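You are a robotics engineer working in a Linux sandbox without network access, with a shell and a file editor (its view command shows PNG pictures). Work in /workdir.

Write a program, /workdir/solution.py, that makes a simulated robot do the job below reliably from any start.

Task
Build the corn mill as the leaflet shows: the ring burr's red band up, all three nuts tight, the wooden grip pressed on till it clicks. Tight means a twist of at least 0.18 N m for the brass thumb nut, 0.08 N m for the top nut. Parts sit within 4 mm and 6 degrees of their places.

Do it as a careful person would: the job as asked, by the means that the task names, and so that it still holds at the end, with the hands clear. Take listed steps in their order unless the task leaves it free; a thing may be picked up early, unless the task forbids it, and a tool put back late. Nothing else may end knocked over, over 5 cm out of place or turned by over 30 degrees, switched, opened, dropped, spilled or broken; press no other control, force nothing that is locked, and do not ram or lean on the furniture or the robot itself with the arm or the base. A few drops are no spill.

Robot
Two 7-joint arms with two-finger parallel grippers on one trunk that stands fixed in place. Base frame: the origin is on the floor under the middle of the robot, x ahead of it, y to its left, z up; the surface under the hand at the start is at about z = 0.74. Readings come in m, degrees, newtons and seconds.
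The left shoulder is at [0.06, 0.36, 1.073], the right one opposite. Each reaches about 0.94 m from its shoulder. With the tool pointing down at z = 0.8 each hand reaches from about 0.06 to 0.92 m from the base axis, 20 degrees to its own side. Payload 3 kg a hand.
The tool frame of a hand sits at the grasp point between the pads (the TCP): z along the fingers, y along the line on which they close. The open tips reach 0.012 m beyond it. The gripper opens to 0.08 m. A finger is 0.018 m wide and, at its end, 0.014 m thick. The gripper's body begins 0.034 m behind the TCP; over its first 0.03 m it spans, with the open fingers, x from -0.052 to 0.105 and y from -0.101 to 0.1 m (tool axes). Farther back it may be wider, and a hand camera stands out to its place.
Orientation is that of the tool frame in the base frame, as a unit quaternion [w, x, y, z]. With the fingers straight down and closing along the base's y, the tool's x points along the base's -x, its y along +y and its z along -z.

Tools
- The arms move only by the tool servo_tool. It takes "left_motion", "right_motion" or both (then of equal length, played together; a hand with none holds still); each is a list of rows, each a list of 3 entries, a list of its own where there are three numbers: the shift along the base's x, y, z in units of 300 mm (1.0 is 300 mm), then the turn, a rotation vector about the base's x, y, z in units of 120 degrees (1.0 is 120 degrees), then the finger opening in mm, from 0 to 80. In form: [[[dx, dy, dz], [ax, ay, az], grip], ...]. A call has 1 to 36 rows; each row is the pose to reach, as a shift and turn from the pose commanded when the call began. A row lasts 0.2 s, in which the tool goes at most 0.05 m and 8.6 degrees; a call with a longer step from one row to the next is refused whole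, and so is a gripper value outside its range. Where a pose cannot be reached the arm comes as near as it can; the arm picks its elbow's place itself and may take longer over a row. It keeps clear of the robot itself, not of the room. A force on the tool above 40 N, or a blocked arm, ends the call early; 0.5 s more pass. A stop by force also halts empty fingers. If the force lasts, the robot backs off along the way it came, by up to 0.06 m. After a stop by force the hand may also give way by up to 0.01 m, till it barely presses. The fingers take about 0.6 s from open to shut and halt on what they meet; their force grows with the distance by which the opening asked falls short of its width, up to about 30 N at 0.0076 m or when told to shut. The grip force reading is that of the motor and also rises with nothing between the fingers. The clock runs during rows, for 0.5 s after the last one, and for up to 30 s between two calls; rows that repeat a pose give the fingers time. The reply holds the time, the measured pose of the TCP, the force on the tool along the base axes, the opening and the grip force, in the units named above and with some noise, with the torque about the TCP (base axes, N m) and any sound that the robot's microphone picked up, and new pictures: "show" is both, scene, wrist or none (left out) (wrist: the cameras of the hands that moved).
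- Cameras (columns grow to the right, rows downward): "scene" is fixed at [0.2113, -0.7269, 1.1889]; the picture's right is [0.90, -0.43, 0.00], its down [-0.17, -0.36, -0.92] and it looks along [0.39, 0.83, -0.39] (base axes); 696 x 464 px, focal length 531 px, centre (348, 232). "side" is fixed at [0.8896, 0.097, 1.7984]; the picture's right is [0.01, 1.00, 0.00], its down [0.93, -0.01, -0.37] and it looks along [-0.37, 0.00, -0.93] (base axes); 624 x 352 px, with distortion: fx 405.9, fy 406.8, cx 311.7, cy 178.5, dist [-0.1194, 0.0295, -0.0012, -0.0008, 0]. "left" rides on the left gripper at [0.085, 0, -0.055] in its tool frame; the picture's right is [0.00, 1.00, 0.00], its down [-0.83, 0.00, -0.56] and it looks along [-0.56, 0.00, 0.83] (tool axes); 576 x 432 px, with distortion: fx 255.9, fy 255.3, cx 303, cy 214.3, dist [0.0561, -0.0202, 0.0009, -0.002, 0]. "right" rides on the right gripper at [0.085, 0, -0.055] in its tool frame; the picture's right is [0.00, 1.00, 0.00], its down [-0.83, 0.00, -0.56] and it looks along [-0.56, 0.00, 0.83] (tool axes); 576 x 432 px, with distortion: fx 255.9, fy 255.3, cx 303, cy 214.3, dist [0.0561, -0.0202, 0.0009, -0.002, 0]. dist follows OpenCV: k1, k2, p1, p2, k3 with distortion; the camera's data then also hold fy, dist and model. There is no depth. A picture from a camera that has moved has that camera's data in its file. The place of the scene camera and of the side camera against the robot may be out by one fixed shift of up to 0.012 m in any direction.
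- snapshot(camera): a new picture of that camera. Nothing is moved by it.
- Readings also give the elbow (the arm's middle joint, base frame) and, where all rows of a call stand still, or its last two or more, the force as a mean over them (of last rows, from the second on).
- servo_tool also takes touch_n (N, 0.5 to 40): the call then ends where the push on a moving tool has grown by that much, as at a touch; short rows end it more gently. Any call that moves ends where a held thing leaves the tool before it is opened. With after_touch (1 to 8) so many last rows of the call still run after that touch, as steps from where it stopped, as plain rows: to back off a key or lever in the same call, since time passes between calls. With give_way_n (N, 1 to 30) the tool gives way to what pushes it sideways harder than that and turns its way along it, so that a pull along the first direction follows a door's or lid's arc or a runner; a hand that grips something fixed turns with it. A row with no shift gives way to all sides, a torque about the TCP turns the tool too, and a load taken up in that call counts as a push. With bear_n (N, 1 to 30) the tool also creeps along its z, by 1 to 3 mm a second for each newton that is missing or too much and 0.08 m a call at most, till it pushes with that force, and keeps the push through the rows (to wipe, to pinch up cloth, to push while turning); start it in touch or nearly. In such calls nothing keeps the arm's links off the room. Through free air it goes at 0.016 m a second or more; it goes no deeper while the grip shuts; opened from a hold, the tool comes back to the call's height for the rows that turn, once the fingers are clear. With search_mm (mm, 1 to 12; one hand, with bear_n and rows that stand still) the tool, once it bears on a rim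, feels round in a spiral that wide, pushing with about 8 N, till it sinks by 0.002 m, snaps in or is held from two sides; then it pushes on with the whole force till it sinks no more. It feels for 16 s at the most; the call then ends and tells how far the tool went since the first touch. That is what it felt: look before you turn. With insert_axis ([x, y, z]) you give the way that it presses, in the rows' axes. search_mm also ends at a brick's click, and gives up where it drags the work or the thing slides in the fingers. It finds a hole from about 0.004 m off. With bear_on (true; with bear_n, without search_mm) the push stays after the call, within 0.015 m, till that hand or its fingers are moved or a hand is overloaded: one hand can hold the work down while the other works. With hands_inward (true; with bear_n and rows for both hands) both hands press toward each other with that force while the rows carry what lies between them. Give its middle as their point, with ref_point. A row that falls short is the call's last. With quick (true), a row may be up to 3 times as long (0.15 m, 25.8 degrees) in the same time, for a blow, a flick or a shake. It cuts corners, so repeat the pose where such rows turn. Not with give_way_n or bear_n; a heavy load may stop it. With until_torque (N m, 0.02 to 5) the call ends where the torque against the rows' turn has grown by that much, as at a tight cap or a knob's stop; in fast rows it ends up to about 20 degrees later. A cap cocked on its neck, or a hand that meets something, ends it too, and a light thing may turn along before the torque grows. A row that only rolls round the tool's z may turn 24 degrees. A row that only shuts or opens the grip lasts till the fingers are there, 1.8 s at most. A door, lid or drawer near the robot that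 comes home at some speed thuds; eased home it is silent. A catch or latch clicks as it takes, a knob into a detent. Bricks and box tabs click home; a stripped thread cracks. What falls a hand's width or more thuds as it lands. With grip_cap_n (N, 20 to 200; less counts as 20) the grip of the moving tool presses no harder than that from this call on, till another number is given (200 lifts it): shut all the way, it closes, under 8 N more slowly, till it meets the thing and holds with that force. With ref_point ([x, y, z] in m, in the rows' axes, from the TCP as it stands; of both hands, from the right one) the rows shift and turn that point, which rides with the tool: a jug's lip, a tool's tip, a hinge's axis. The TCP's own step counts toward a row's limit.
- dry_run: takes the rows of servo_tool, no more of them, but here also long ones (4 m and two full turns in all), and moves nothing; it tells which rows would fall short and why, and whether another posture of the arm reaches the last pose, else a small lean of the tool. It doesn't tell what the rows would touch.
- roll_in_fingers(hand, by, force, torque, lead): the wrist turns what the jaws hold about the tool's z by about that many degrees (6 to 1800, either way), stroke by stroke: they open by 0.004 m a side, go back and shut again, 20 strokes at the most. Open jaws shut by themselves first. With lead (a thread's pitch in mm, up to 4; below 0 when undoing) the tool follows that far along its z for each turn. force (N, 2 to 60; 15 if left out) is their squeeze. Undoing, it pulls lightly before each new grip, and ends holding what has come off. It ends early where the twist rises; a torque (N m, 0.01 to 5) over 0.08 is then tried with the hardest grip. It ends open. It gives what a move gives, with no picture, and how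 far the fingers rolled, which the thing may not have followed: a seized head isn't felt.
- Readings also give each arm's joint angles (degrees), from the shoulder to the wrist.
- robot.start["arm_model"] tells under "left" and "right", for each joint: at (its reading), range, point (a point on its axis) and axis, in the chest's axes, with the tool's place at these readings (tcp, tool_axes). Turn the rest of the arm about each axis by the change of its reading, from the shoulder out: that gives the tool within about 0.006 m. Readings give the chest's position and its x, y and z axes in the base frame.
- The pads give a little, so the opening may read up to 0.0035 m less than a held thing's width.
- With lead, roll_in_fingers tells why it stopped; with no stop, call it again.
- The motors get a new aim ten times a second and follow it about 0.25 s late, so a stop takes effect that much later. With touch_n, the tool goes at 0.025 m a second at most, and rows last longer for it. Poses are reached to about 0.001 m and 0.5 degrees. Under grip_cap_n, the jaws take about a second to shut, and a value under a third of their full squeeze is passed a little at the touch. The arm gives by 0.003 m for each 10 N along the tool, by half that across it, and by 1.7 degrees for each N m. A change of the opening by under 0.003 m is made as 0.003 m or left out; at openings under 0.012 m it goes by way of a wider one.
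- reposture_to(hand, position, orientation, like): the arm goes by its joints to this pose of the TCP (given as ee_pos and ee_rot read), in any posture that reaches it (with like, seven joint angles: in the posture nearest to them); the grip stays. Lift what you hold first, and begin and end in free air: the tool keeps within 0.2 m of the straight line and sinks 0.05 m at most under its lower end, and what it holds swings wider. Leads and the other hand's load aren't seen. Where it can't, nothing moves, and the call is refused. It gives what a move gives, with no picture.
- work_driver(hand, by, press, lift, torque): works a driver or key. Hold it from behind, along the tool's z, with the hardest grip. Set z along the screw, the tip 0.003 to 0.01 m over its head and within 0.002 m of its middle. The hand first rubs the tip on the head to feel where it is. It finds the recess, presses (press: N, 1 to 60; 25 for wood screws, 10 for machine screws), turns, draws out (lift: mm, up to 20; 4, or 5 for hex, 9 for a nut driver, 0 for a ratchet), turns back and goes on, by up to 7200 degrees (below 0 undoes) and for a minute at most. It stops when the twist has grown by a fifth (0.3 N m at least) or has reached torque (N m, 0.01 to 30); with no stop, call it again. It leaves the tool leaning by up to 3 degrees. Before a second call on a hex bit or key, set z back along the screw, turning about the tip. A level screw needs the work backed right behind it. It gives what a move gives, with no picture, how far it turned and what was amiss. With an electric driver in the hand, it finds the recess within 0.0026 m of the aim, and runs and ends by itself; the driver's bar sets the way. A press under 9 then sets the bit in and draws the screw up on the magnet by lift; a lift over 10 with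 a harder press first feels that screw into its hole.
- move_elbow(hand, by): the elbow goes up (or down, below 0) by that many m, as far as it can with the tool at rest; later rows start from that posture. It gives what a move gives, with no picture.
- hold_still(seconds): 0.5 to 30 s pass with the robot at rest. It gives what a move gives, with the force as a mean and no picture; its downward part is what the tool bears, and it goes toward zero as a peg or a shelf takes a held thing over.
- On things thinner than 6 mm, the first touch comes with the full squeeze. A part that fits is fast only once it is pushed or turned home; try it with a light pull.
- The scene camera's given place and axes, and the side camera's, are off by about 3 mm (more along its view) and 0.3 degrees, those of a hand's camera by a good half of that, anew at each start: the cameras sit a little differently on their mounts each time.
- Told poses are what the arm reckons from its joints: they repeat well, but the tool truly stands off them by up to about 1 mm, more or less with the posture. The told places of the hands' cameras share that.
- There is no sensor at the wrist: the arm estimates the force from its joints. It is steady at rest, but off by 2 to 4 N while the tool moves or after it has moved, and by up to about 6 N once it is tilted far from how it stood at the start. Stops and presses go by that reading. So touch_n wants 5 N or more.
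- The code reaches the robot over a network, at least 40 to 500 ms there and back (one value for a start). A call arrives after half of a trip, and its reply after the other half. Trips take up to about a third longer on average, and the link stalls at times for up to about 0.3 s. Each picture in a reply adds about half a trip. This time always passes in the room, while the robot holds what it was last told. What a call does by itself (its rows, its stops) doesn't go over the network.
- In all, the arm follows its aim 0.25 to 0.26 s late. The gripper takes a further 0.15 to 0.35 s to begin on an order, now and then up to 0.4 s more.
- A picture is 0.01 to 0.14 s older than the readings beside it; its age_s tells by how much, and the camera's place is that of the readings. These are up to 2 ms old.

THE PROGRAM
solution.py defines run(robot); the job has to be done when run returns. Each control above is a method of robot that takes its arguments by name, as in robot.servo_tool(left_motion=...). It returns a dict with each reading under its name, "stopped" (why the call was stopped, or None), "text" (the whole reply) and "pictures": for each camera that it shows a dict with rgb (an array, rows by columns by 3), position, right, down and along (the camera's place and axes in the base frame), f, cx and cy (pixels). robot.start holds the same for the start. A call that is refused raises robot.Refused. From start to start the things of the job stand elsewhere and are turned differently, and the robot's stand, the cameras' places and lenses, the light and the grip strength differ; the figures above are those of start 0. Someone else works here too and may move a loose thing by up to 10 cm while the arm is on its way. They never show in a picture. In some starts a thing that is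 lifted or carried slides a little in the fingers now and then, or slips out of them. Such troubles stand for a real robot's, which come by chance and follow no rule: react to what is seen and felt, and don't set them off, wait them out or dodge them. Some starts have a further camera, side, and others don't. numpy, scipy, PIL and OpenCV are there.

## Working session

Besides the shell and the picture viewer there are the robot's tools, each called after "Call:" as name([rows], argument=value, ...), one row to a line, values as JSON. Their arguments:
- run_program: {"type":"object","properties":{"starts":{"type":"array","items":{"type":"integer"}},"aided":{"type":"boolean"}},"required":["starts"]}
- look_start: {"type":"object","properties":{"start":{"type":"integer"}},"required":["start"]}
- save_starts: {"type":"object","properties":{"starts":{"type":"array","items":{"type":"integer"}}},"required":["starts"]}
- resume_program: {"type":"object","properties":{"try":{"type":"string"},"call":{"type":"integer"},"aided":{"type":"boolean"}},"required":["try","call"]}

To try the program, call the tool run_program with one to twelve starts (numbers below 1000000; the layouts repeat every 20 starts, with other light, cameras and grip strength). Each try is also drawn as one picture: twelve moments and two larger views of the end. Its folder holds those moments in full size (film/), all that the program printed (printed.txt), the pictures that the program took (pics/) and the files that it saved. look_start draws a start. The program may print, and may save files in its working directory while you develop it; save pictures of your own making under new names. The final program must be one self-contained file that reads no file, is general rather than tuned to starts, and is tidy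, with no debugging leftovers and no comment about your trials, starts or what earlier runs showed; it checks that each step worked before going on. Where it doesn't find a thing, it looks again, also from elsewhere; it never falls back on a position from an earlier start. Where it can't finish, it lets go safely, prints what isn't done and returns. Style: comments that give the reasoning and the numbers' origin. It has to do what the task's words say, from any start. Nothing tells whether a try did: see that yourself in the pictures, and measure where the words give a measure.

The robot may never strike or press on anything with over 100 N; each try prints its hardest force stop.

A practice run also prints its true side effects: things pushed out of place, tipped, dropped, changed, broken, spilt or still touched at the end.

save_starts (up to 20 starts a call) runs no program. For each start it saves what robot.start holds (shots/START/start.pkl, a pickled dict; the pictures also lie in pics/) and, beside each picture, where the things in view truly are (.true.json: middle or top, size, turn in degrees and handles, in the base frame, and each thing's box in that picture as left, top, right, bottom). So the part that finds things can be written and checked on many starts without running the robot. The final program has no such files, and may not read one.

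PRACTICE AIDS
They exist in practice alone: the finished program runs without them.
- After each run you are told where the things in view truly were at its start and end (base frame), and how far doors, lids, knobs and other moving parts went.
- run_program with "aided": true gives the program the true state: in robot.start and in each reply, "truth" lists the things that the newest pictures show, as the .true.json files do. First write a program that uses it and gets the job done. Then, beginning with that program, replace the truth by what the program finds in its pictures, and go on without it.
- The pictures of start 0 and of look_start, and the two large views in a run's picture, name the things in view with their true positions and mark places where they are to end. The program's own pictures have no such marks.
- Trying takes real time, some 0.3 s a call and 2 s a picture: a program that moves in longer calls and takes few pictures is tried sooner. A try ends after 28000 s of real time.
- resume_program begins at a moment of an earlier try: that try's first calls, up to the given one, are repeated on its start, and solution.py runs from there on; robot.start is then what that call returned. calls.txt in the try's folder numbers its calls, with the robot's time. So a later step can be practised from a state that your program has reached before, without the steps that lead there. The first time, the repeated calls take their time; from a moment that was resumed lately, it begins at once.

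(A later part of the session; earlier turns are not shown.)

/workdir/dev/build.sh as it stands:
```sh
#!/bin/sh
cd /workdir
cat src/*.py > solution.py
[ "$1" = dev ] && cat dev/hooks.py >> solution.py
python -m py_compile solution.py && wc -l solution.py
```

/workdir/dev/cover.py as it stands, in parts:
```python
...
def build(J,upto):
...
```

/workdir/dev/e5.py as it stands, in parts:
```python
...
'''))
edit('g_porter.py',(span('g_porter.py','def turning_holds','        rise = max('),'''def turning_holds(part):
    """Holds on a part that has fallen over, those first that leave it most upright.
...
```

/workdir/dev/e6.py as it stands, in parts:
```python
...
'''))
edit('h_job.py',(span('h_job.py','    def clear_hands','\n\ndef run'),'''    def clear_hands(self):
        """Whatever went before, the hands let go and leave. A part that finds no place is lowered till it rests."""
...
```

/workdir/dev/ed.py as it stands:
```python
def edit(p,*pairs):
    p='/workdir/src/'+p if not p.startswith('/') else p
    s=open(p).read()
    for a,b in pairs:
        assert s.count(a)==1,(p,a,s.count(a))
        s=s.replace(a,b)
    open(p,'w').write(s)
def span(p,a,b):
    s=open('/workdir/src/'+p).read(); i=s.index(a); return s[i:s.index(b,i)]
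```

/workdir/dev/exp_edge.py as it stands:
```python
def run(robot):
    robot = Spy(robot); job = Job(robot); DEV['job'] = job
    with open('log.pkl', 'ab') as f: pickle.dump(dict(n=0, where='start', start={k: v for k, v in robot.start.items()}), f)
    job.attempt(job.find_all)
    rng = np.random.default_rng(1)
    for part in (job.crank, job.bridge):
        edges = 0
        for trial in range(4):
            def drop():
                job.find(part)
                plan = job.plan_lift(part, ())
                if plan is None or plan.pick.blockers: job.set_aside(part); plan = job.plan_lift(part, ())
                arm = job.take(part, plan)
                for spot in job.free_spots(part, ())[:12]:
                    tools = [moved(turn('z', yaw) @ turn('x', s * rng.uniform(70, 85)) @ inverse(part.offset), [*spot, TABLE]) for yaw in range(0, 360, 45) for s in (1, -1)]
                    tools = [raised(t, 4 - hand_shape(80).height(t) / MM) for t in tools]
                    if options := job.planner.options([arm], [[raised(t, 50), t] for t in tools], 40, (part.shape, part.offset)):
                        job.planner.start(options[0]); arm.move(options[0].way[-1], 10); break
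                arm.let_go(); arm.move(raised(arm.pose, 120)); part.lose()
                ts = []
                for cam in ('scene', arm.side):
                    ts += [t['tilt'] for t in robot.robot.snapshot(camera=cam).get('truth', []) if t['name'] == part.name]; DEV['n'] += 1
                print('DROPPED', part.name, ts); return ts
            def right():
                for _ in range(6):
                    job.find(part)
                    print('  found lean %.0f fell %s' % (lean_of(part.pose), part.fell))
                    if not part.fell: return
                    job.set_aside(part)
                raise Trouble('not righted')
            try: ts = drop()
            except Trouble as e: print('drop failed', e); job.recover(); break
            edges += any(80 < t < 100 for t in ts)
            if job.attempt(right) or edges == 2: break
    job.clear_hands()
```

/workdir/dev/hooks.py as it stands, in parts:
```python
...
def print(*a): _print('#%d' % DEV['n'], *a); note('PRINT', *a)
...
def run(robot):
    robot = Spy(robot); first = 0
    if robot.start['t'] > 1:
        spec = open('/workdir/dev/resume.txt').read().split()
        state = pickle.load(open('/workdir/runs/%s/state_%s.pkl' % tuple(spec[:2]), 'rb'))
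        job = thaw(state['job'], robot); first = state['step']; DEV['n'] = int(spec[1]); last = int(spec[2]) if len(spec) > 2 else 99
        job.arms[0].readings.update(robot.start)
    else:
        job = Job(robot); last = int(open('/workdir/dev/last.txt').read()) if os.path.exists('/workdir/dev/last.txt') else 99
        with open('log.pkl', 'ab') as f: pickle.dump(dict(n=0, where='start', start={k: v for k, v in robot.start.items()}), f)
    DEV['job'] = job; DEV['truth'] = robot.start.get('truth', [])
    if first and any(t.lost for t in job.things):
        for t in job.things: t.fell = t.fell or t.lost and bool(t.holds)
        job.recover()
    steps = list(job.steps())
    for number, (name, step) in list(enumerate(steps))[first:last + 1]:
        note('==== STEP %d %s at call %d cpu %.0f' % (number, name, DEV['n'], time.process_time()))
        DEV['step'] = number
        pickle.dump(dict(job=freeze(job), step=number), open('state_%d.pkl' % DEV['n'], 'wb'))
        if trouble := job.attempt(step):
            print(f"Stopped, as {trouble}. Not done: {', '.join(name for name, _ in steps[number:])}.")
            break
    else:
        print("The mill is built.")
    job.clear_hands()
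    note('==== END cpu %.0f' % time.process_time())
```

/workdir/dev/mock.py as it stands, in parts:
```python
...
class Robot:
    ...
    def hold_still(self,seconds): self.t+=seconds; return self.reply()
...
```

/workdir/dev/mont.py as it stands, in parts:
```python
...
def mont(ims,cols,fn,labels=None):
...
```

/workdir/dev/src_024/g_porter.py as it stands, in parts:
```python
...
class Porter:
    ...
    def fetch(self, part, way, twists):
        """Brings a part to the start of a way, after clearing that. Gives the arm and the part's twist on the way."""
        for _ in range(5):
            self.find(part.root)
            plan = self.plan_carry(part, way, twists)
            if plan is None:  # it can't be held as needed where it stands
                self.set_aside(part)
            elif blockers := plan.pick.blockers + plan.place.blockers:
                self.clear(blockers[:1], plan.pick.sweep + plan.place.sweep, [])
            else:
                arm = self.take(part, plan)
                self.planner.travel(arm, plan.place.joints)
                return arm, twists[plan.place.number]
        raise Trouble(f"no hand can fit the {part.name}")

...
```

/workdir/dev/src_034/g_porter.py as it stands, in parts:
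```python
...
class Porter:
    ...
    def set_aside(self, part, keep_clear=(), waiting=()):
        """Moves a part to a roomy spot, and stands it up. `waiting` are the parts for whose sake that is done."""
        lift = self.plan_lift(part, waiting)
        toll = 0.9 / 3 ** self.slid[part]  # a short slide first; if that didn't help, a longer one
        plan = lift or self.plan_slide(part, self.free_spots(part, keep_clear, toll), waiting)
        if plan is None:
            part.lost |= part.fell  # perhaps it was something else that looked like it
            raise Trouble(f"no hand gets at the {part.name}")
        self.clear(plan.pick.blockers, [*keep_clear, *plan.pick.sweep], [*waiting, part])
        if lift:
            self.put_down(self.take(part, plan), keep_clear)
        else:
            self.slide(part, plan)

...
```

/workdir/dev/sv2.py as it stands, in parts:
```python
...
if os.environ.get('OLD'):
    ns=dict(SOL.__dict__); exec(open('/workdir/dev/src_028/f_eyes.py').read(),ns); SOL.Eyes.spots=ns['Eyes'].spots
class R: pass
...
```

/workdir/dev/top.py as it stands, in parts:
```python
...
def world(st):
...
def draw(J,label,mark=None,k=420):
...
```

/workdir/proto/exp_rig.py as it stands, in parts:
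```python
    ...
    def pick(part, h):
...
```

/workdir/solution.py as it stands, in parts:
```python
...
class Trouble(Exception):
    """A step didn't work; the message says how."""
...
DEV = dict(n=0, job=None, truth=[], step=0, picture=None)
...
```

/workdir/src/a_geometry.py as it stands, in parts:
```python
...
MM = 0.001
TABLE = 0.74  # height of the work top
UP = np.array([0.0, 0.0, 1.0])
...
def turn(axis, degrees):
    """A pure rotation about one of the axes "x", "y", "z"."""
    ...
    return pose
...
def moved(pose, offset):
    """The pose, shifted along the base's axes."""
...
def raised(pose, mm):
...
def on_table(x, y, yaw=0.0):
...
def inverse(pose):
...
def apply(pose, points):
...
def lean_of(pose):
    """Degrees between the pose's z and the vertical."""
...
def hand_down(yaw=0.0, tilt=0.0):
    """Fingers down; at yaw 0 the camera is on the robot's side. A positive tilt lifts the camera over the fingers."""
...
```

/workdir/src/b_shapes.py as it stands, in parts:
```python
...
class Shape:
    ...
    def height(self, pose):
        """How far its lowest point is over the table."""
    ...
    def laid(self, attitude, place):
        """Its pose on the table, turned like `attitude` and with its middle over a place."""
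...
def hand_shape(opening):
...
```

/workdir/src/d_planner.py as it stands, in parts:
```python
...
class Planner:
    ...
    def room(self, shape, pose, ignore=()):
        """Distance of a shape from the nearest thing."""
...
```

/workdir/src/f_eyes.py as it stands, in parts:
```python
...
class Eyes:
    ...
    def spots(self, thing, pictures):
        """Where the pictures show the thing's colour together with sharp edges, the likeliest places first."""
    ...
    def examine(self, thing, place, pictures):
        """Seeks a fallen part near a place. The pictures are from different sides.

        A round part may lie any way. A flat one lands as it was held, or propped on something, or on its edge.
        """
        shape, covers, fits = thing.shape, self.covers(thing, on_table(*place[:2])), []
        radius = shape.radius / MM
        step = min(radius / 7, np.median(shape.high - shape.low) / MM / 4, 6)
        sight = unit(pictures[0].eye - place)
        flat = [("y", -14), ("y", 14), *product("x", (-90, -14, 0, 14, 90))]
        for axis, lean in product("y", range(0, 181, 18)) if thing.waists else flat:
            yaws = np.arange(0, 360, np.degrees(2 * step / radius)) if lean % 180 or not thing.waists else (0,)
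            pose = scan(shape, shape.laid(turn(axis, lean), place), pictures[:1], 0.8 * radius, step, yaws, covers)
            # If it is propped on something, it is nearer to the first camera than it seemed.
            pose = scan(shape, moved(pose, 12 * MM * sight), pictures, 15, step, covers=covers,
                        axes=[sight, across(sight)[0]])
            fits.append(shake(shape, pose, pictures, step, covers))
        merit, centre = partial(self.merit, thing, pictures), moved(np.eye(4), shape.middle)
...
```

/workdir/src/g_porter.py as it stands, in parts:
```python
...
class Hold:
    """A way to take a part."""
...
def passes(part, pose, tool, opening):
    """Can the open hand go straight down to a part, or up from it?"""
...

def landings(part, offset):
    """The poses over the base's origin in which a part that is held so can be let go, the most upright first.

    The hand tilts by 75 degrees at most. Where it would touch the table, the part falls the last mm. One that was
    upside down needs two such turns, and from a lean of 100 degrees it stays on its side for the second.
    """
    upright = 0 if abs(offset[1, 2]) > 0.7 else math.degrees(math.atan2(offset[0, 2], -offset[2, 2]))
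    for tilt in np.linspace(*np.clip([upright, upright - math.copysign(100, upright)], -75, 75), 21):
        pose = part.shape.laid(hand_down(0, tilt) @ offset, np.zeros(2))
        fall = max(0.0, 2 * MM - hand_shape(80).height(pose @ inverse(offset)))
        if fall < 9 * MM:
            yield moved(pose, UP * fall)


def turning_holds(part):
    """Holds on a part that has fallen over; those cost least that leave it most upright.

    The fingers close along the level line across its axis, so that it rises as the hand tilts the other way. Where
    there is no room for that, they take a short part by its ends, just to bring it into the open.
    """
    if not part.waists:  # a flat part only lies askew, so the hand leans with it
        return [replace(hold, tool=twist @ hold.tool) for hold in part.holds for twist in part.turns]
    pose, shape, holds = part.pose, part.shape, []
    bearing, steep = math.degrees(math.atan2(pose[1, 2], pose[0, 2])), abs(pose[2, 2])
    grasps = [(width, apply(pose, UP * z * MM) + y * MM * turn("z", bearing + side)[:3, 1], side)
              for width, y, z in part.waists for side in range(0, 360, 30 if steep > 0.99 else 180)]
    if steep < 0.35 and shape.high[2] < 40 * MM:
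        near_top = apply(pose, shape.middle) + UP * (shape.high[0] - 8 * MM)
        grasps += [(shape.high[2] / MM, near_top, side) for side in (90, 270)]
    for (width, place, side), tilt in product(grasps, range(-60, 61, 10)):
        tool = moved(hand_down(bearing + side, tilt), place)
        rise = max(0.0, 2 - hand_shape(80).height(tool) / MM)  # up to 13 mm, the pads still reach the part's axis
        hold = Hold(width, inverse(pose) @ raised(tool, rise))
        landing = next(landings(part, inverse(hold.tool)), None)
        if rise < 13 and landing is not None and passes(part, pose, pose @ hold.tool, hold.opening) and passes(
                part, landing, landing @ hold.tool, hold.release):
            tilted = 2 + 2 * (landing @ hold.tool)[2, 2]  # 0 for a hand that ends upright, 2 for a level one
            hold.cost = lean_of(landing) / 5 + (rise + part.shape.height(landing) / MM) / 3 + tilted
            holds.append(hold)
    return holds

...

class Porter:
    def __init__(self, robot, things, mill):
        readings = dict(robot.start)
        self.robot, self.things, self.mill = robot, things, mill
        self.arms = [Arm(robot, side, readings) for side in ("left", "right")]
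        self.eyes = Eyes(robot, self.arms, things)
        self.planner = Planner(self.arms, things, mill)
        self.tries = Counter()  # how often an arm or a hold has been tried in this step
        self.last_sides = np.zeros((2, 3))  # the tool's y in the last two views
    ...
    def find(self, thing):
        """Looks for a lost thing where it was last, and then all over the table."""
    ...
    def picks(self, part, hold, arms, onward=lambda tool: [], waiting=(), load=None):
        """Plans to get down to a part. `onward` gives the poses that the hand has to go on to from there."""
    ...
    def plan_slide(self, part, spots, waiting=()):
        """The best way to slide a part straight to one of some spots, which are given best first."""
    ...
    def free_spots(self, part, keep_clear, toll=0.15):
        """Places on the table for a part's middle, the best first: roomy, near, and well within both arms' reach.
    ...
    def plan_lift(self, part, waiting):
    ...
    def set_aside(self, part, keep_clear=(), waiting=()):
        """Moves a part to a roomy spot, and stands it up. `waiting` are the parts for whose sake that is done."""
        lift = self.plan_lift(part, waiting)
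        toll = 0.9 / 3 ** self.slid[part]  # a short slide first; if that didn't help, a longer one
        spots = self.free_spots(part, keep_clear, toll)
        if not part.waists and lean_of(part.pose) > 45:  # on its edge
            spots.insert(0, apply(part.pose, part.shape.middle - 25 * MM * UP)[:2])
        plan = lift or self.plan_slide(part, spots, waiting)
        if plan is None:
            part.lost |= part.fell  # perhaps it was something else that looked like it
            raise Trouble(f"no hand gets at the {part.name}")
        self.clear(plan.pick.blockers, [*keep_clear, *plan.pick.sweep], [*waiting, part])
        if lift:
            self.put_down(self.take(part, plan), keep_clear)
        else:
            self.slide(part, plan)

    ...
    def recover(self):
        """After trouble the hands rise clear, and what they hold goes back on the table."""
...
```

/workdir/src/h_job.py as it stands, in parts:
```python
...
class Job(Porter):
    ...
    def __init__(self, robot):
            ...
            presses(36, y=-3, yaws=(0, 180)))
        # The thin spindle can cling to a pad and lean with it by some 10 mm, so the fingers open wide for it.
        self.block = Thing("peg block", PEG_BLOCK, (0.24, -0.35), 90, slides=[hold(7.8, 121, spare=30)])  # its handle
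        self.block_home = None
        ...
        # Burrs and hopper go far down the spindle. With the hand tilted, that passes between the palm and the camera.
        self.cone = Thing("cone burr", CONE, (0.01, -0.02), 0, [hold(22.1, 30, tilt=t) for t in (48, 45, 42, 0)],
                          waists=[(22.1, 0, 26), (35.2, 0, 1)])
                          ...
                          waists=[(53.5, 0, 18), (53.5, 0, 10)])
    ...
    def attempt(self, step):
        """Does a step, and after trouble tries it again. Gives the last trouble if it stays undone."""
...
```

```bash
cd /workdir; cat > /tmp/e.py <<'EOF'
import sys; sys.path.insert(0,'/workdir/dev')
from ed import *
edit('g_porter.py',
(span('g_porter.py','def landings(','class Porter:'),'''def landings(part, offset):
    """The poses over the base's origin in which a part that is held so can be let go, the most upright first.

    The hand tilts by 75 degrees at most. Where it would touch the table, the part falls the last mm. One that was
    upside down needs two such turns, and from a lean of 100 degrees it stays on its side for the second.
    """
    by_ends = abs(offset[1, 2]) > 0.7
    upright = 0 if by_ends else math.degrees(math.atan2(offset[0, 2], -offset[2, 2]))
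    hands = [hand_down(0, tilt)
             for tilt in np.linspace(*np.clip([upright, upright - math.copysign(100, upright)], -75, 75), 21)]
    if by_ends and not part.waists:  # a bar on its edge falls flat from a lean of 29 degrees on
        hands = [turn("x", math.copysign(35, offset[1, 2])) @ hand_down()]
    for hand in hands:
        pose = part.shape.laid(hand @ offset, np.zeros(2))
        fall = max(0.0, 2 * MM - hand_shape(30).height(pose @ inverse(offset)))
        if fall < 9 * MM:
            yield moved(pose, UP * fall)


def turning_holds(part):
    """Holds on a part that has fallen over; those cost least that leave it most upright.

    The fingers close along the level line across its axis, so that it rises as the hand tilts the other way. Where
    there is no room for that, they take a short part by its ends, just to bring it into the open.
    """
    pose, shape, holds = part.pose, part.shape, []
    bearing, steep = math.degrees(math.atan2(pose[1, 2], pose[0, 2])), abs(pose[2, 2])
    if not part.waists and steep > 0.7:  # a flat part that lies askew is held as usual
        return [replace(hold, tool=twist @ hold.tool) for hold in part.holds for twist in part.turns]
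    grasps = [(width, apply(pose, UP * z * MM) + y * MM * turn("z", bearing + side)[:3, 1], side)
              for width, y, z in part.waists for side in range(0, 360, 30 if steep > 0.99 else 180)]
    length = shape.solids[0].high[2]
    if steep < 0.35 and length < 40 * MM:
        top = apply(pose, np.r_[shape.middle[:2], length / 2]) + UP * shape.high[1]
        grasps += [(length / MM, top + UP * (-8 if part.waists else 2) * MM, side) for side in (90, 270)]
    for (width, place, side), tilt in product(grasps, range(-60, 61, 10) if part.waists else (0,)):
        tool = moved(hand_down(bearing + side, tilt), place)
        rise = max(0.0, 2 - hand_shape(80).height(tool) / MM)  # up to 13 mm, the pads still reach the part's axis
        hold = Hold(width, inverse(pose) @ raised(tool, rise))
        landing = next(landings(part, inverse(hold.tool)), None)
        if rise < 13 and landing is not None and passes(part, pose, pose @ hold.tool, hold.opening) and (
                not part.waists or passes(part, landing, landing @ hold.tool, hold.release)):
            tilted = 2 + 2 * (landing @ hold.tool)[2, 2]  # 0 for a hand that ends upright, 2 for a level one
            hold.cost = lean_of(landing) / 5 + (rise + part.shape.height(landing) / MM) / 3 + tilted
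            holds.append(hold)
    return holds


def rakes(part, ahead):
    """Places for the shut fingers close behind a part that has fallen over, to push it ahead over the table."""
    pose, bearing = part.pose, math.degrees(math.atan2(ahead[1], ahead[0]))
    for yaw, tilt in product(range(0, 360, 90), (0, 25, 50, -20)):
        tool = moved(hand_down(bearing + yaw, tilt), apply(pose, part.shape.middle))
        tool = raised(tool, 2.5 - hand_shape(0).height(tool) / MM)
        starts = (moved(tool, -back * MM * ahead) for back in range(12, 100, 3))
        if (start := next((each for each in starts if passes(part, pose, each, 0)), None)) is not None:
            yield Hold(0, inverse(pose) @ moved(start, -3 * MM * ahead), cost=abs(tilt) / 25)


'''),
('''        spots = self.free_spots(part, keep_clear, toll)
        if not part.waists and lean_of(part.pose) > 45:  # on its edge
            spots.insert(0, apply(part.pose, part.shape.middle - 25 * MM * UP)[:2])
        plan = lift or self.plan_slide(part, spots, waiting)
''','''        plan = lift or self.plan_slide(part, self.free_spots(part, keep_clear, toll), waiting)
'''))
EOF
python /tmp/e.py; cd dev; cat top.py | head -30; cat > t31.py <<'EOF'
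from top import *
J=world(0)
for part in (J.crank,J.bridge):
    for r in (90,-90):
        part.offset=part.shape.laid(turn('z',20)@turn('x',r),np.array([0.5,0,0])); part.fell=True
        for h in turning_holds(part):
            l=next(landings(part,inverse(h.tool))); print(part.name,r,'w',h.width,'tcp z %.1f'%(((part.pose@h.tool)[2,3]-TABLE)/MM),'lands %.0f from %.1f'%(lean_of(l),part.shape.height(l)/MM))
EOF
python t31.py
```

```text
from mock import *
def world(st):
    r=Robot(st); J=Job(r); r.job=J
    L=list(LAY[st%20])
    if st%20 in(3,13): L.append(('mill leaflet',[0.85,-0.059] if st%20==3 else [0.906,-0.11],0,-88 if st%20==3 else -97))
    for n,c,z,y in L:
        if n=='spindle': continue
        t=next(t for t in J.things if t.name==NAME.get(n,n) and t.lost); t.pose=true_pose(dict(name=n,centre=c,yaw=y,foot_top_z=[.74])); t.lost=False
    back=J.leaflet.pose[0,3]+0.0965+0.14; J.eyes.table=np.array([[back-0.7,-0.6],[back,0.6]]); J.wall.pose=on_table(back,0); J.wall.lost=False
    return J
def draw(J,label,mark=None,k=420):
    im=np.full((int(.85*k),int(1.2*k),3),235,np.uint8)
    def px(p): return np.rint(np.c_[(0.6-p[:,1])*k,(1.05-p[:,0])*k]).astype(np.int32)
    for t in J.things:
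        if t is J.wall or t.pose is None: continue
        for h in t.shape.hulls:
            cv2.polylines(im,[cv2.convexHull(px(apply(t.pose,h)))],True,(255,0,0) if t.name==mark else (0,0,0),1,cv2.LINE_AA)
        if t.base is None: cv2.putText(im,t.name[:2] if t.name[0]!='t' else t.name[:3],tuple(px(t.pose[None,:3,3])[0]+[7,-5]),0,.35,(0,0,220),1,cv2.LINE_AA)
    cv2.putText(im,label,(5,15),0,.5,(200,0,0),1); cv2.rectangle(im,(0,0),im.shape[1::-1],(0,0,0))
    return im
if __name__=='__main__':
    mont([draw(world(s),str(s),m) for s,m in((2,'crank'),(3,'bridge'),(5,'bridge'),(6,'bridge'),(13,'bridge'),(14,'bridge'),(8,'top nut'),(12,'spacer'),(9,'peg block'))],3,'/workdir/v/top.png')
```

```bash
cd /workdir; sed -i 's/math.copysign(35, offset/math.copysign(33, offset/' src/g_porter.py; cd dev; python t31.py; cat > t32.py <<'EOF'
from cover import *
from top import world
# parts anywhere near the mill: is there any way to get at them?
def anywhere(J,part,rng):
    for _ in range(500):
        a=rng.uniform(0,6.283); d=rng.uniform(0.1,0.3); T=on_table(*(J.mill.pose[:2,3]+d*np.array([np.cos(a),np.sin(a)])),rng.uniform(-180,180))
        pts=apply(T,part.shape.outline)
        if J.planner.room(part.shape,T,[part])>3*MM and (pts[:,:2]>J.eyes.table[0]+0.01).all() and apply(inverse(J.leaflet.pose),pts)[:,1].max()<0: part.pose=T; return
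bad=[]
for name in sys.argv[2:]:
    c=collections.Counter()
    for st in range(20):
        rng=np.random.default_rng(st)
        for k in range(2):
            J=world(st); build(J,name); part=next(t for t in J.things if t.name==name); anywhere(J,part,rng)
            r='lift' if J.plan_lift(part,()) else 'slide' if J.plan_slide(part,J.free_spots(part,(),0.9)) else 'none'; c[r]+=1
            if r=='none': bad.append(draw(J,'%d.%d'%(st,k),name,300))
    print(name,dict(c),flush=True)
if bad: mont(bad[:20],5,'/workdir/v/%s.png'%sys.argv[1])
EOF
(timeout 560 python t32.py a crank drawer hopper "cone burr" spacer & timeout 560 python t32.py b bridge "ring burr" "top nut" grip; wait)
```

```text
crank 90 w 10.0 tcp z 26.0 lands 57 from 5.1
crank 90 w 10.0 tcp z 26.0 lands 57 from 5.1
crank -90 w 10.0 tcp z 26.0 lands 57 from 5.1
crank -90 w 10.0 tcp z 26.0 lands 57 from 5.1
bridge 90 w 12.0 tcp z 24.0 lands 57 from 6.2
bridge 90 w 12.0 tcp z 24.0 lands 57 from 6.2
bridge -90 w 12.0 tcp z 24.0 lands 57 from 6.2
bridge -90 w 12.0 tcp z 24.0 lands 57 from 6.2
crank {'lift': 26, 'slide': 13, 'none': 1}
bridge {'lift': 35, 'slide': 5}
ring burr {'lift': 40}
drawer {'lift': 30, 'slide': 10}
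top nut {'lift': 36, 'none': 4}
hopper {'lift': 40}
grip {'lift': 37, 'none': 3}
cone burr {'lift': 39, 'none': 1}
spacer {'lift': 36, 'none': 4}
```

View /workdir/v/a.png

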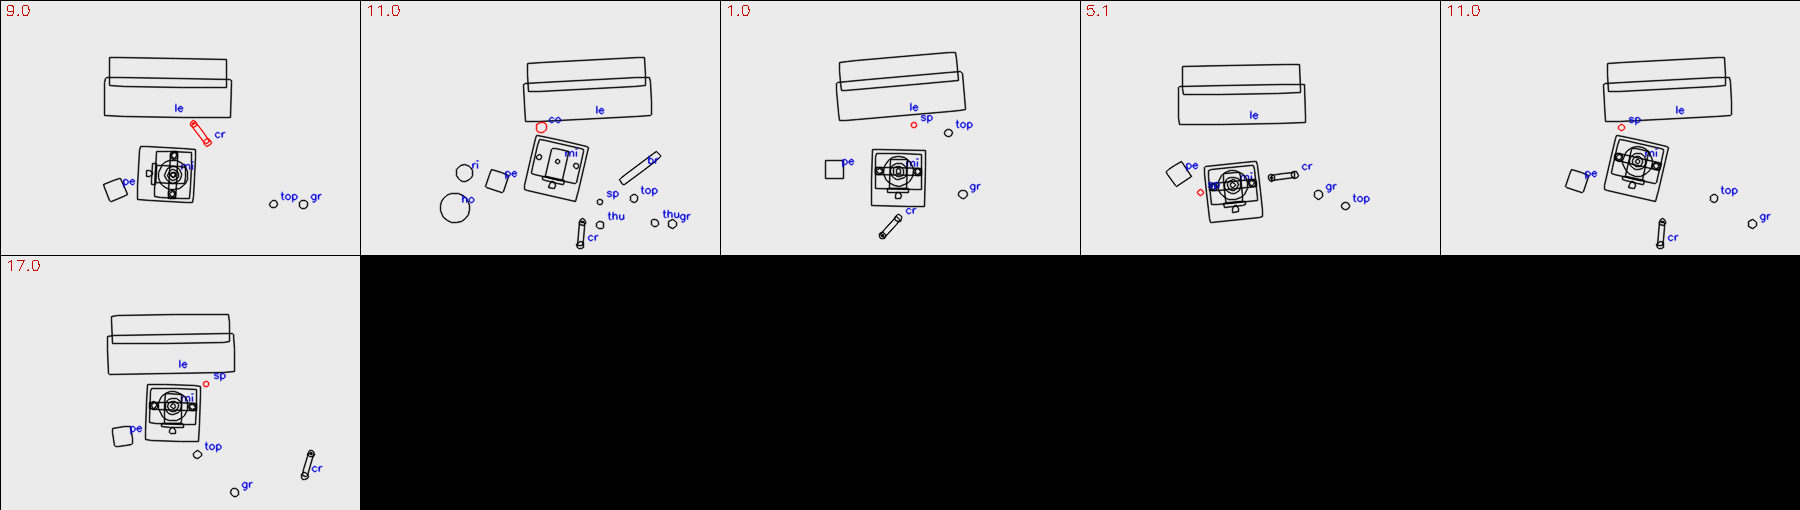

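View /workdir/v/b.png

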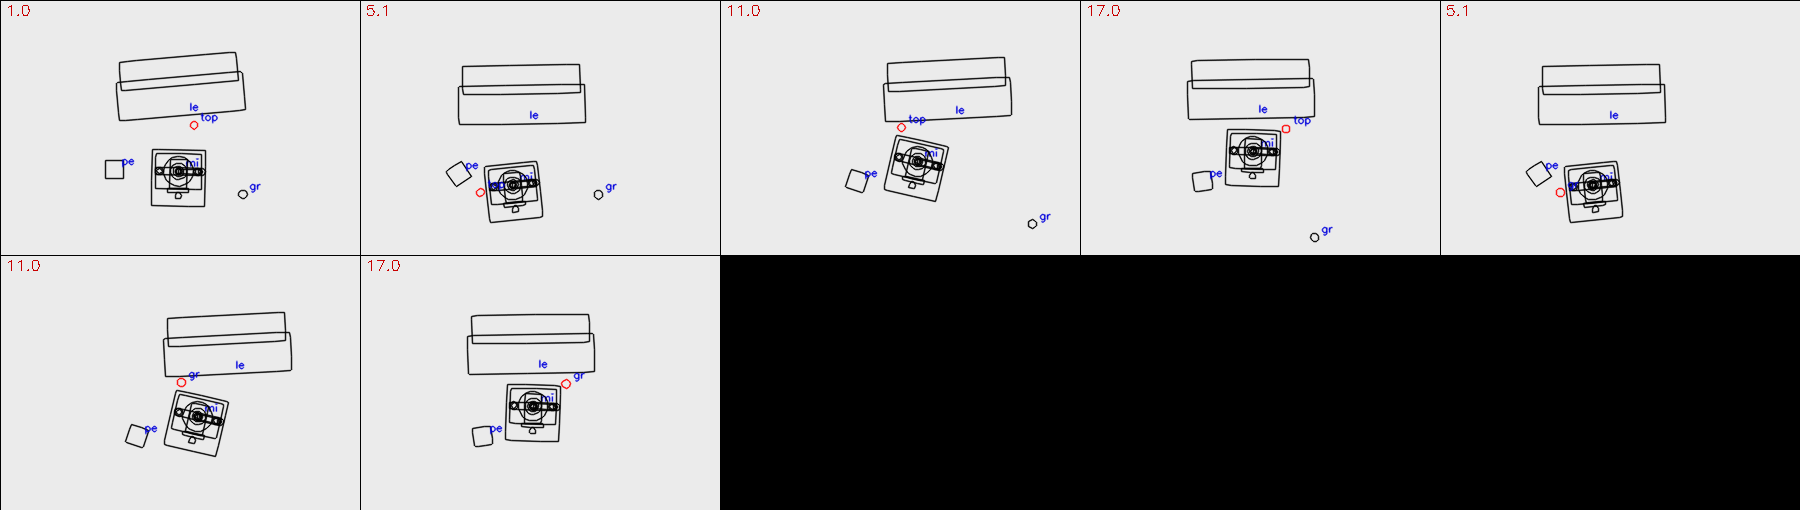

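```bash
cd /workdir/dev; cat > t33.py <<'EOF'
import sys; sys.argv=['x','c']
from t32 import *
for name,st,kk in (('crank',9,0),('cone burr',11,0),('spacer',1,0),('spacer',5,1),('spacer',11,0),('spacer',17,0),('top nut',1,0),('top nut',5,1),('top nut',17,0),('grip',5,1),('grip',17,0)):
    rng=np.random.default_rng(st)
    for k in range(kk+1):
        J=world(st); build(J,name); part=next(t for t in J.things if t.name==name); anywhere(J,part,rng)
    h=part.holds[0]; z=h.tool[2,3]/MM; out=[]
    if not part.symmetry:
        for t in (-10,28,45,55):
            out.append((t,bool(J.picks(part,hold(h.width,z,tilt=t),J.arms))))
    part.fell=True; t0=time.time(); p=J.plan_slide(part,J.free_spots(part,(),0.9))
    print(name,st,'room %.0f'%(J.planner.room(part.shape,part.pose,[part])/MM),out,'rake',p and round(p.cost,1),'%.0fs'%(time.time()-t0),flush=True)
EOF
python t33.py
```

```text
crank 9 room 11 [] rake 0.3 2s
cone burr 11 room 4 [(-10, False), (28, False), (45, False), (55, False)] rake None 17s
spacer 1 room 27 [(-10, False), (28, True), (45, False), (55, False)] rake None 24s
spacer 5 room 13 [(-10, False), (28, False), (45, False), (55, False)] rake None 9s
spacer 11 room 12 [(-10, False), (28, False), (45, False), (55, False)] rake None 19s
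spacer 17 room 11 [(-10, False), (28, False), (45, False), (55, False)] rake None 18s
top nut 1 room 24 [(-10, False), (28, False), (45, False), (55, False)] rake None 24s
top nut 5 room 9 [(-10, False), (28, False), (45, False), (55, True)] rake None 10s
top nut 17 room 7 [(-10, False), (28, False), (45, False), (55, False)] rake None 19s
grip 5 room 9 [(-10, False), (28, False), (45, False), (55, True)] rake None 12s
grip 17 room 7 [(-10, False), (28, False), (45, False), (55, False)] rake None 23s
```

```bash
cd /workdir; cat > /tmp/e.py <<'EOF'
import sys; sys.path.insert(0,'/workdir/dev')
from ed import *
edit('g_porter.py',
('''            part.lost |= part.fell  # perhaps it was something else that looked like it
''','''            # What seems to have fallen is sought anew, as it may be something else. What stands is next treated as
            # fallen, for which there are more holds, and rakes.
            part.lost, part.fell = part.fell, bool(part.holds)
'''))
edit('h_job.py',("[hold(22.1, 30, tilt=t)","[hold(22.1, 30.7, tilt=t)"))
edit('/workdir/dev/exp_edge.py',("""                job.find(part)
                plan = job.plan_lift(part, ())
                if plan is None or plan.pick.blockers: job.set_aside(part); plan = job.plan_lift(part, ())
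""","""                for _ in range(5):
                    job.find(part)
                    plan = job.plan_lift(part, ())
                    if plan and not plan.pick.blockers and not part.fell: break
                    try: job.set_aside(part)
                    except Trouble as e: print('aside', e); job.recover()
                else: raise Trouble('no plan')
"""),("                ts = []\n","                robot.robot.hold_still(seconds=1); DEV['n'] += 1; ts = []\n"),
("for part in (job.crank, job.bridge):","for part in (job.bridge, job.crank):"),
("rng.uniform(70, 85)","rng.uniform(*((70, 85) if part is job.bridge else (88, 96)))"),
("if job.attempt(right) or edges == 2: break","if job.attempt(right) or DEV.pop('edge', 0): break"),
("                    if not part.fell: return\n","                    if not part.fell: return\n                    DEV['edge'] = 1\n"))
EOF
python /tmp/e.py; awk 'length>120' src/*.py; dev/build.sh dev; cat dev/exp_edge.py >> solution.py
```

```text
2507 solution.py
```

Call:
run_program(starts=[375,376], aided=true)

```text
start 375: the program ran to its end; ended at 807 s after 396 calls; force stops 0; side effects: none; picture: runs/039_start375/film.png
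truly, at the start (base frame, m): mill body middle [0.529, 0.069, 0.82], turned -93.0 degrees; meal drawer middle [0.374, 0.249, 0.758], turned -88.0 degrees; spindle middle [0.505, 0.216, 0.818], turned -102.0 degrees; cone burr middle [0.767, 0.289, 0.754], turned -79.0 degrees; ring burr middle [0.674, 0.159, 0.754], turned 89.0 degrees; copper hopper middle [0.565, 0.371, 0.765], turned 114.0 degrees; bridge middle [0.579, -0.286, 0.746], turned -118.0 degrees; spacer middle [0.357, 0.132, 0.75], turned 31.0 degrees; crank middle [0.506, -0.114, 0.751], turned 143.0 degrees; brass thumb nut middle [0.375, -0.124, 0.747], turned 161.0 degrees; brass thumb nut middle [0.467, -0.219, 0.747], turned -87.0 degrees; top nut middle [0.37, 0.043, 0.75], turned -67.0 degrees; wooden grip middle [0.683, -0.163, 0.756], turned -142.0 degrees; peg block middle [0.505, 0.216, 0.75], turned -102.0 degrees
truly, at the end (base frame, m): mill body middle [0.529, 0.069, 0.82], turned -93.0 degrees; meal drawer middle [0.374, 0.249, 0.758], turned -88.0 degrees; spindle middle [0.505, 0.216, 0.818], turned -102.0 degrees; cone burr middle [0.767, 0.289, 0.754], turned -79.0 degrees; ring burr middle [0.674, 0.159, 0.754], turned 89.0 degrees; copper hopper middle [0.565, 0.371, 0.765], turned 114.0 degrees; bridge middle [0.536, -0.334, 0.746], turned -118.0 degrees; spacer middle [0.357, 0.132, 0.75], turned 31.0 degrees; crank middle [0.547, -0.14, 0.749], turned -75.0 degrees; brass thumb nut middle [0.375, -0.124, 0.747], turned 161.0 degrees; brass thumb nut middle [0.418, -0.206, 0.747], turned -127.0 degrees; top nut middle [0.37, 0.043, 0.75], turned -67.0 degrees; wooden grip middle [0.683, -0.163, 0.756], turned -142.0 degrees
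#21 drop failed the bridge isn't where it was
#44 DROPPED crank [93, 93]
#68   found lean 127 fell True
#108   found lean 128 fell True
#147   found lean 88 fell True
#192   found lean 126 fell True
#232   found lean 125 fell True
#270   found lean 52 fell True
#283 Trouble: not righted.
#311   found lean 125 fell True
#350   found lean 127 fell True
#393   found lean 0 fell False

start 376: the program ran to its end; ended at 1187 s after 585 calls; force stops 0; side effects: cm bridge was dropped, not set down; cm crank was dropped, not set down; picture: runs/039_start376/film.png
truly, at the start (base frame, m): mill body middle [0.421, 0.02, 0.82], turned -90.0 degrees; meal drawer middle [0.379, 0.205, 0.758], turned -91.0 degrees; spindle middle [0.503, 0.198, 0.818], turned -69.0 degrees; cone burr middle [0.48, 0.325, 0.754], turned 10.0 degrees; ring burr middle [0.25, 0.171, 0.754], turned -66.0 degrees; copper hopper middle [0.371, 0.41, 0.765], turned 108.0 degrees; bridge middle [0.491, -0.279, 0.746], turned 139.0 degrees; spacer middle [0.213, -0.137, 0.75], turned -17.0 degrees; crank middle [0.253, 0.017, 0.751], turned 42.0 degrees; brass thumb nut middle [0.489, -0.372, 0.747], turned 99.0 degrees; brass thumb nut middle [0.449, -0.12, 0.747], turned 178.0 degrees; top nut middle [0.563, -0.165, 0.75], turned 104.0 degrees; wooden grip middle [0.564, -0.059, 0.756], turned 146.0 degrees; mill leaflet middle [0.715, 0.056, 0.873], turned -87.0 degrees; peg block middle [0.503, 0.198, 0.75], turned -69.0 degrees
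truly, at the end (base frame, m): mill body middle [0.421, 0.02, 0.82], turned -90.0 degrees; meal drawer middle [0.379, 0.205, 0.758], turned -91.0 degrees; spindle middle [0.503, 0.198, 0.818], turned -69.0 degrees; cone burr middle [0.48, 0.325, 0.754], turned 10.0 degrees; ring burr middle [0.25, 0.171, 0.754], turned -66.0 degrees; copper hopper middle [0.371, 0.41, 0.765], turned 108.0 degrees; bridge middle [0.666, -0.234, 0.746], turned 147.0 degrees; spacer middle [0.213, -0.137, 0.75], turned -17.0 degrees; crank middle [0.541, 0.486, 0.746], turned -52.0 degrees; brass thumb nut middle [0.489, -0.372, 0.747], turned 99.0 degrees; brass thumb nut middle [0.449, -0.12, 0.747], turned 178.0 degrees; top nut middle [0.563, -0.165, 0.75], turned 104.0 degrees; wooden grip middle [0.564, -0.059, 0.756], turned 146.0 degrees
#38 DROPPED bridge [78, 78]
#63   found lean 0 fell False
#85 DROPPED bridge [0, 0]
#106   found lean 0 fell False
#127 DROPPED bridge [80, 80]
#153   found lean 0 fell False
#154 drop failed no free way for the right arm
#180 DROPPED crank [0, 0]
#205   found lean 0 fell False
#229 DROPPED crank [91, 91]
#251   found lean 0 fell False
#272 DROPPED crank [94, 94]
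#569   found lean 0 fell False
#583 drop failed the crank slipped out of the fingers
```

```bash
cd /workdir; cat > /tmp/e.py <<'EOF'
import sys; sys.path.insert(0,'/workdir/dev')
from ed import *
edit('g_porter.py',("    if steep < 0.35 and length < 40 * MM:\n","    if length < 40 * MM and (steep < 0.35 or not part.waists):\n"))
edit('f_eyes.py',('''*product("x", (-90, -14, 0, 14, 90))]''','''*product("x", (-127, -90, -14, 0, 14, 90, 127))]  # 127: the crank on its peg'''))
EOF
python /tmp/e.py; awk 'length>120' src/*.py; dev/build.sh dev; cat dev/exp_edge.py >> solution.py; cd dev; sed -i 's/for r in (90,-90):/for r in (127,-127):/; s/for part in (J.crank,J.bridge)/for part in (J.crank,)/' t31.py; python t31.py; python n.py 039_start376 148 156 | cut -c1-220; grep "examine" ../runs/039_start375/notes.txt | cut -c1-330 | sed 's/  */ /g'
```

```text
2507 solution.py
crank 127 w 10.0 tcp z 26.5 lands 94 from 5.6
crank 127 w 10.0 tcp z 26.5 lands 94 from 5.6
crank -127 w 10.0 tcp z 26.5 lands 94 from 5.6
crank -127 w 10.0 tcp z 26.5 lands 94 from 5.6
#150 t258 view>set_grip r p[253.9 253.0 233.2] yaw -90 lean 10 F[1.8 -2.2 -0.2] w80.0
#151 t260 view>advance r p[254.3 253.2 172.5] yaw -90 lean 10 F[1.0 -0.7 1.4] w80.0 T6
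 examine [665.5 -232.6 746.0] bridge [255.0 223.7 0.0] yaw 57.1 ERR[0.4 -0.1 0.0] dyaw -0.1 fell False ['0.82/676', '0.82/709', '0.47/683', '0.81/705', '0.82/704', '0.82/705', '0.45/570', '0.82/705', '0.76/708', '0.82/70
PRINT found lean 0 fell False
 PLAN bridge right hold 2 cost 7.8
#154 t271 surround>set_grip r p[254.1 253.3 172.6] yaw -90 lean 10 F[1.4 0.3 0.3] w36.1
PRINT drop failed no free way for the right arm
#155 t274 serv recover r p[254.1 253.2 229.8] yaw -90 lean 10 F[0.7 -0.5 -2.1] w36.1 {'touch_n': 15}
 PLAN crank left hold 1 cost 1.3
#156 t277 surround>set_grip l p[-678.8 -144.5 410.3] yaw 135 lean 0 F[-0.1 -0.7 -1.0] w29.5
 examine [ 436.2 -300.8 750.6] crank [ 370.0 -131.6 16.4] yaw 93.2 lean 126.7 ERR[ 0.4 -0.9 7.4]!! dyaw 0.5 truetilt 127 trueyaw 0.0 fell True ['0.34/580', '0.40/624', '0.34/545', '0.45/614', '0.40/619', '0.43/621', '0.64/550', '0.64/550', '0.63/550', '0.57/545', '0.52/549'] (6s)
 examine [ 425.9 -322.6 750.6] crank [ 378.4 -139.3 16.4] yaw 68.9 lean 127.6 ERR[-0.9 -0.9 7.3]!! dyaw 0.3 truetilt 127 trueyaw -24.0 fell True ['0.41/563', '0.41/560', '0.55/506', '0.39/566', '0.41/562', '0.41/565', '0.50/506', '0.54/507', '0.55/508', '0.63/508', '0.63/509'] (6s)
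 examine [ 452.8 -305.3 750.6] crank [ 352.2 -120.6 12.4] yaw 51.4 lean 88.4 ERR[-10.8 6.1 3.0]!! dyaw -0.3 truetilt 90 trueyaw -41.0 fell True ['0.33/566', '0.34/539', '0.70/523', '0.31/551', '0.31/555', '0.31/546', '0.68/523', '0.70/521', '0.68/526', '0.68/522', '0.67/523'] (7s)
 examine [ 492.0 -131.2 750.6] crank [195.3 -82.0 15.8] yaw 95.0 lean 125.8 ERR[ 0.0 -1.0 7.0]!! dyaw 0.3 truetilt 127 trueyaw 2.0 fell True ['0.41/566', '0.40/564', '0.58/495', '0.39/569', '0.41/573', '0.43/560', '0.66/498', '0.66/498', '0.66/500', '0.59/494', '0.58/497'] (6s)
 examine [ 523.8 -119.3 750.6] crank [184.2 -46.5 15.7] yaw 92.0 lean 125.2 ERR[ 0.6 -0.5 6.9]!! dyaw 0.3 truetilt 127 trueyaw -1.0 fell True ['0.48/582', '0.46/573', '0.59/497', '0.61/538', '0.49/582', '0.45/570', '0.66/495', '0.66/498', '0.65/497', '0.60/493', '0.59/497'] (7s)
 examine [ 527.7 -148.0 750.6] crank [203.1 -56.7 9.8] yaw 68.8 lean 52.3 ERR[-8.8 2.4 13.7]!! dyaw 0.1 truetilt 127 trueyaw -24.0 fell True ['0.42/564', '0.62/562', '0.59/512', '0.44/560', '0.42/562', '0.60/520', '0.56/553', '0.62/560', '0.63/550', '0.57/560', '0.55/567'] (6s)
 examine [ 549.4 -136.7 750.6] crank [166.5 -22.1 16.2] yaw 42.9 lean 124.5 ERR[-0.6 -0.5 7.5]!! dyaw 0.3 truetilt 127 trueyaw -50.0 fell True ['0.43/554', '0.34/571', '0.27/517', '0.32/572', '0.43/555', '0.43/556', '0.47/482', '0.69/518', '0.69/519', '0.64/516', '0.62/514'] (8s)
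 examine [ 522.5 -121.3 750.6] crank [163.6 -28.1 16.0] yaw 25.8 lean 126.8 ERR[-1.2 -0.1 6.9]!! dyaw 0.2 truetilt 127 trueyaw -67.0 fell True ['0.41/579', '0.40/577', '0.46/519', '0.41/580', '0.42/580', '0.42/578', '0.64/511', '0.65/517', '0.63/517', '0.57/511', '0.56/512'] (7s)
 examine [ 549.4 -136.4 750.6] crank [167.2 -3.0 0.0] yaw 17.2 lean 0.0 ERR[-3.3 4.6 8.0]!! dyaw -0.4 truetilt 127 trueyaw -75.0 fell False ['0.46/429', '0.48/420', '0.42/373', '0.47/422', '0.45/418', '0.45/426', '0.38/382', '0.47/421', '0.41/416', '0.43/426', '0.42/422'] (8s)
```

```bash
cd /workdir; dev/build.sh dev; cp -r src dev/src_040
```

```text
2507 solution.py
```

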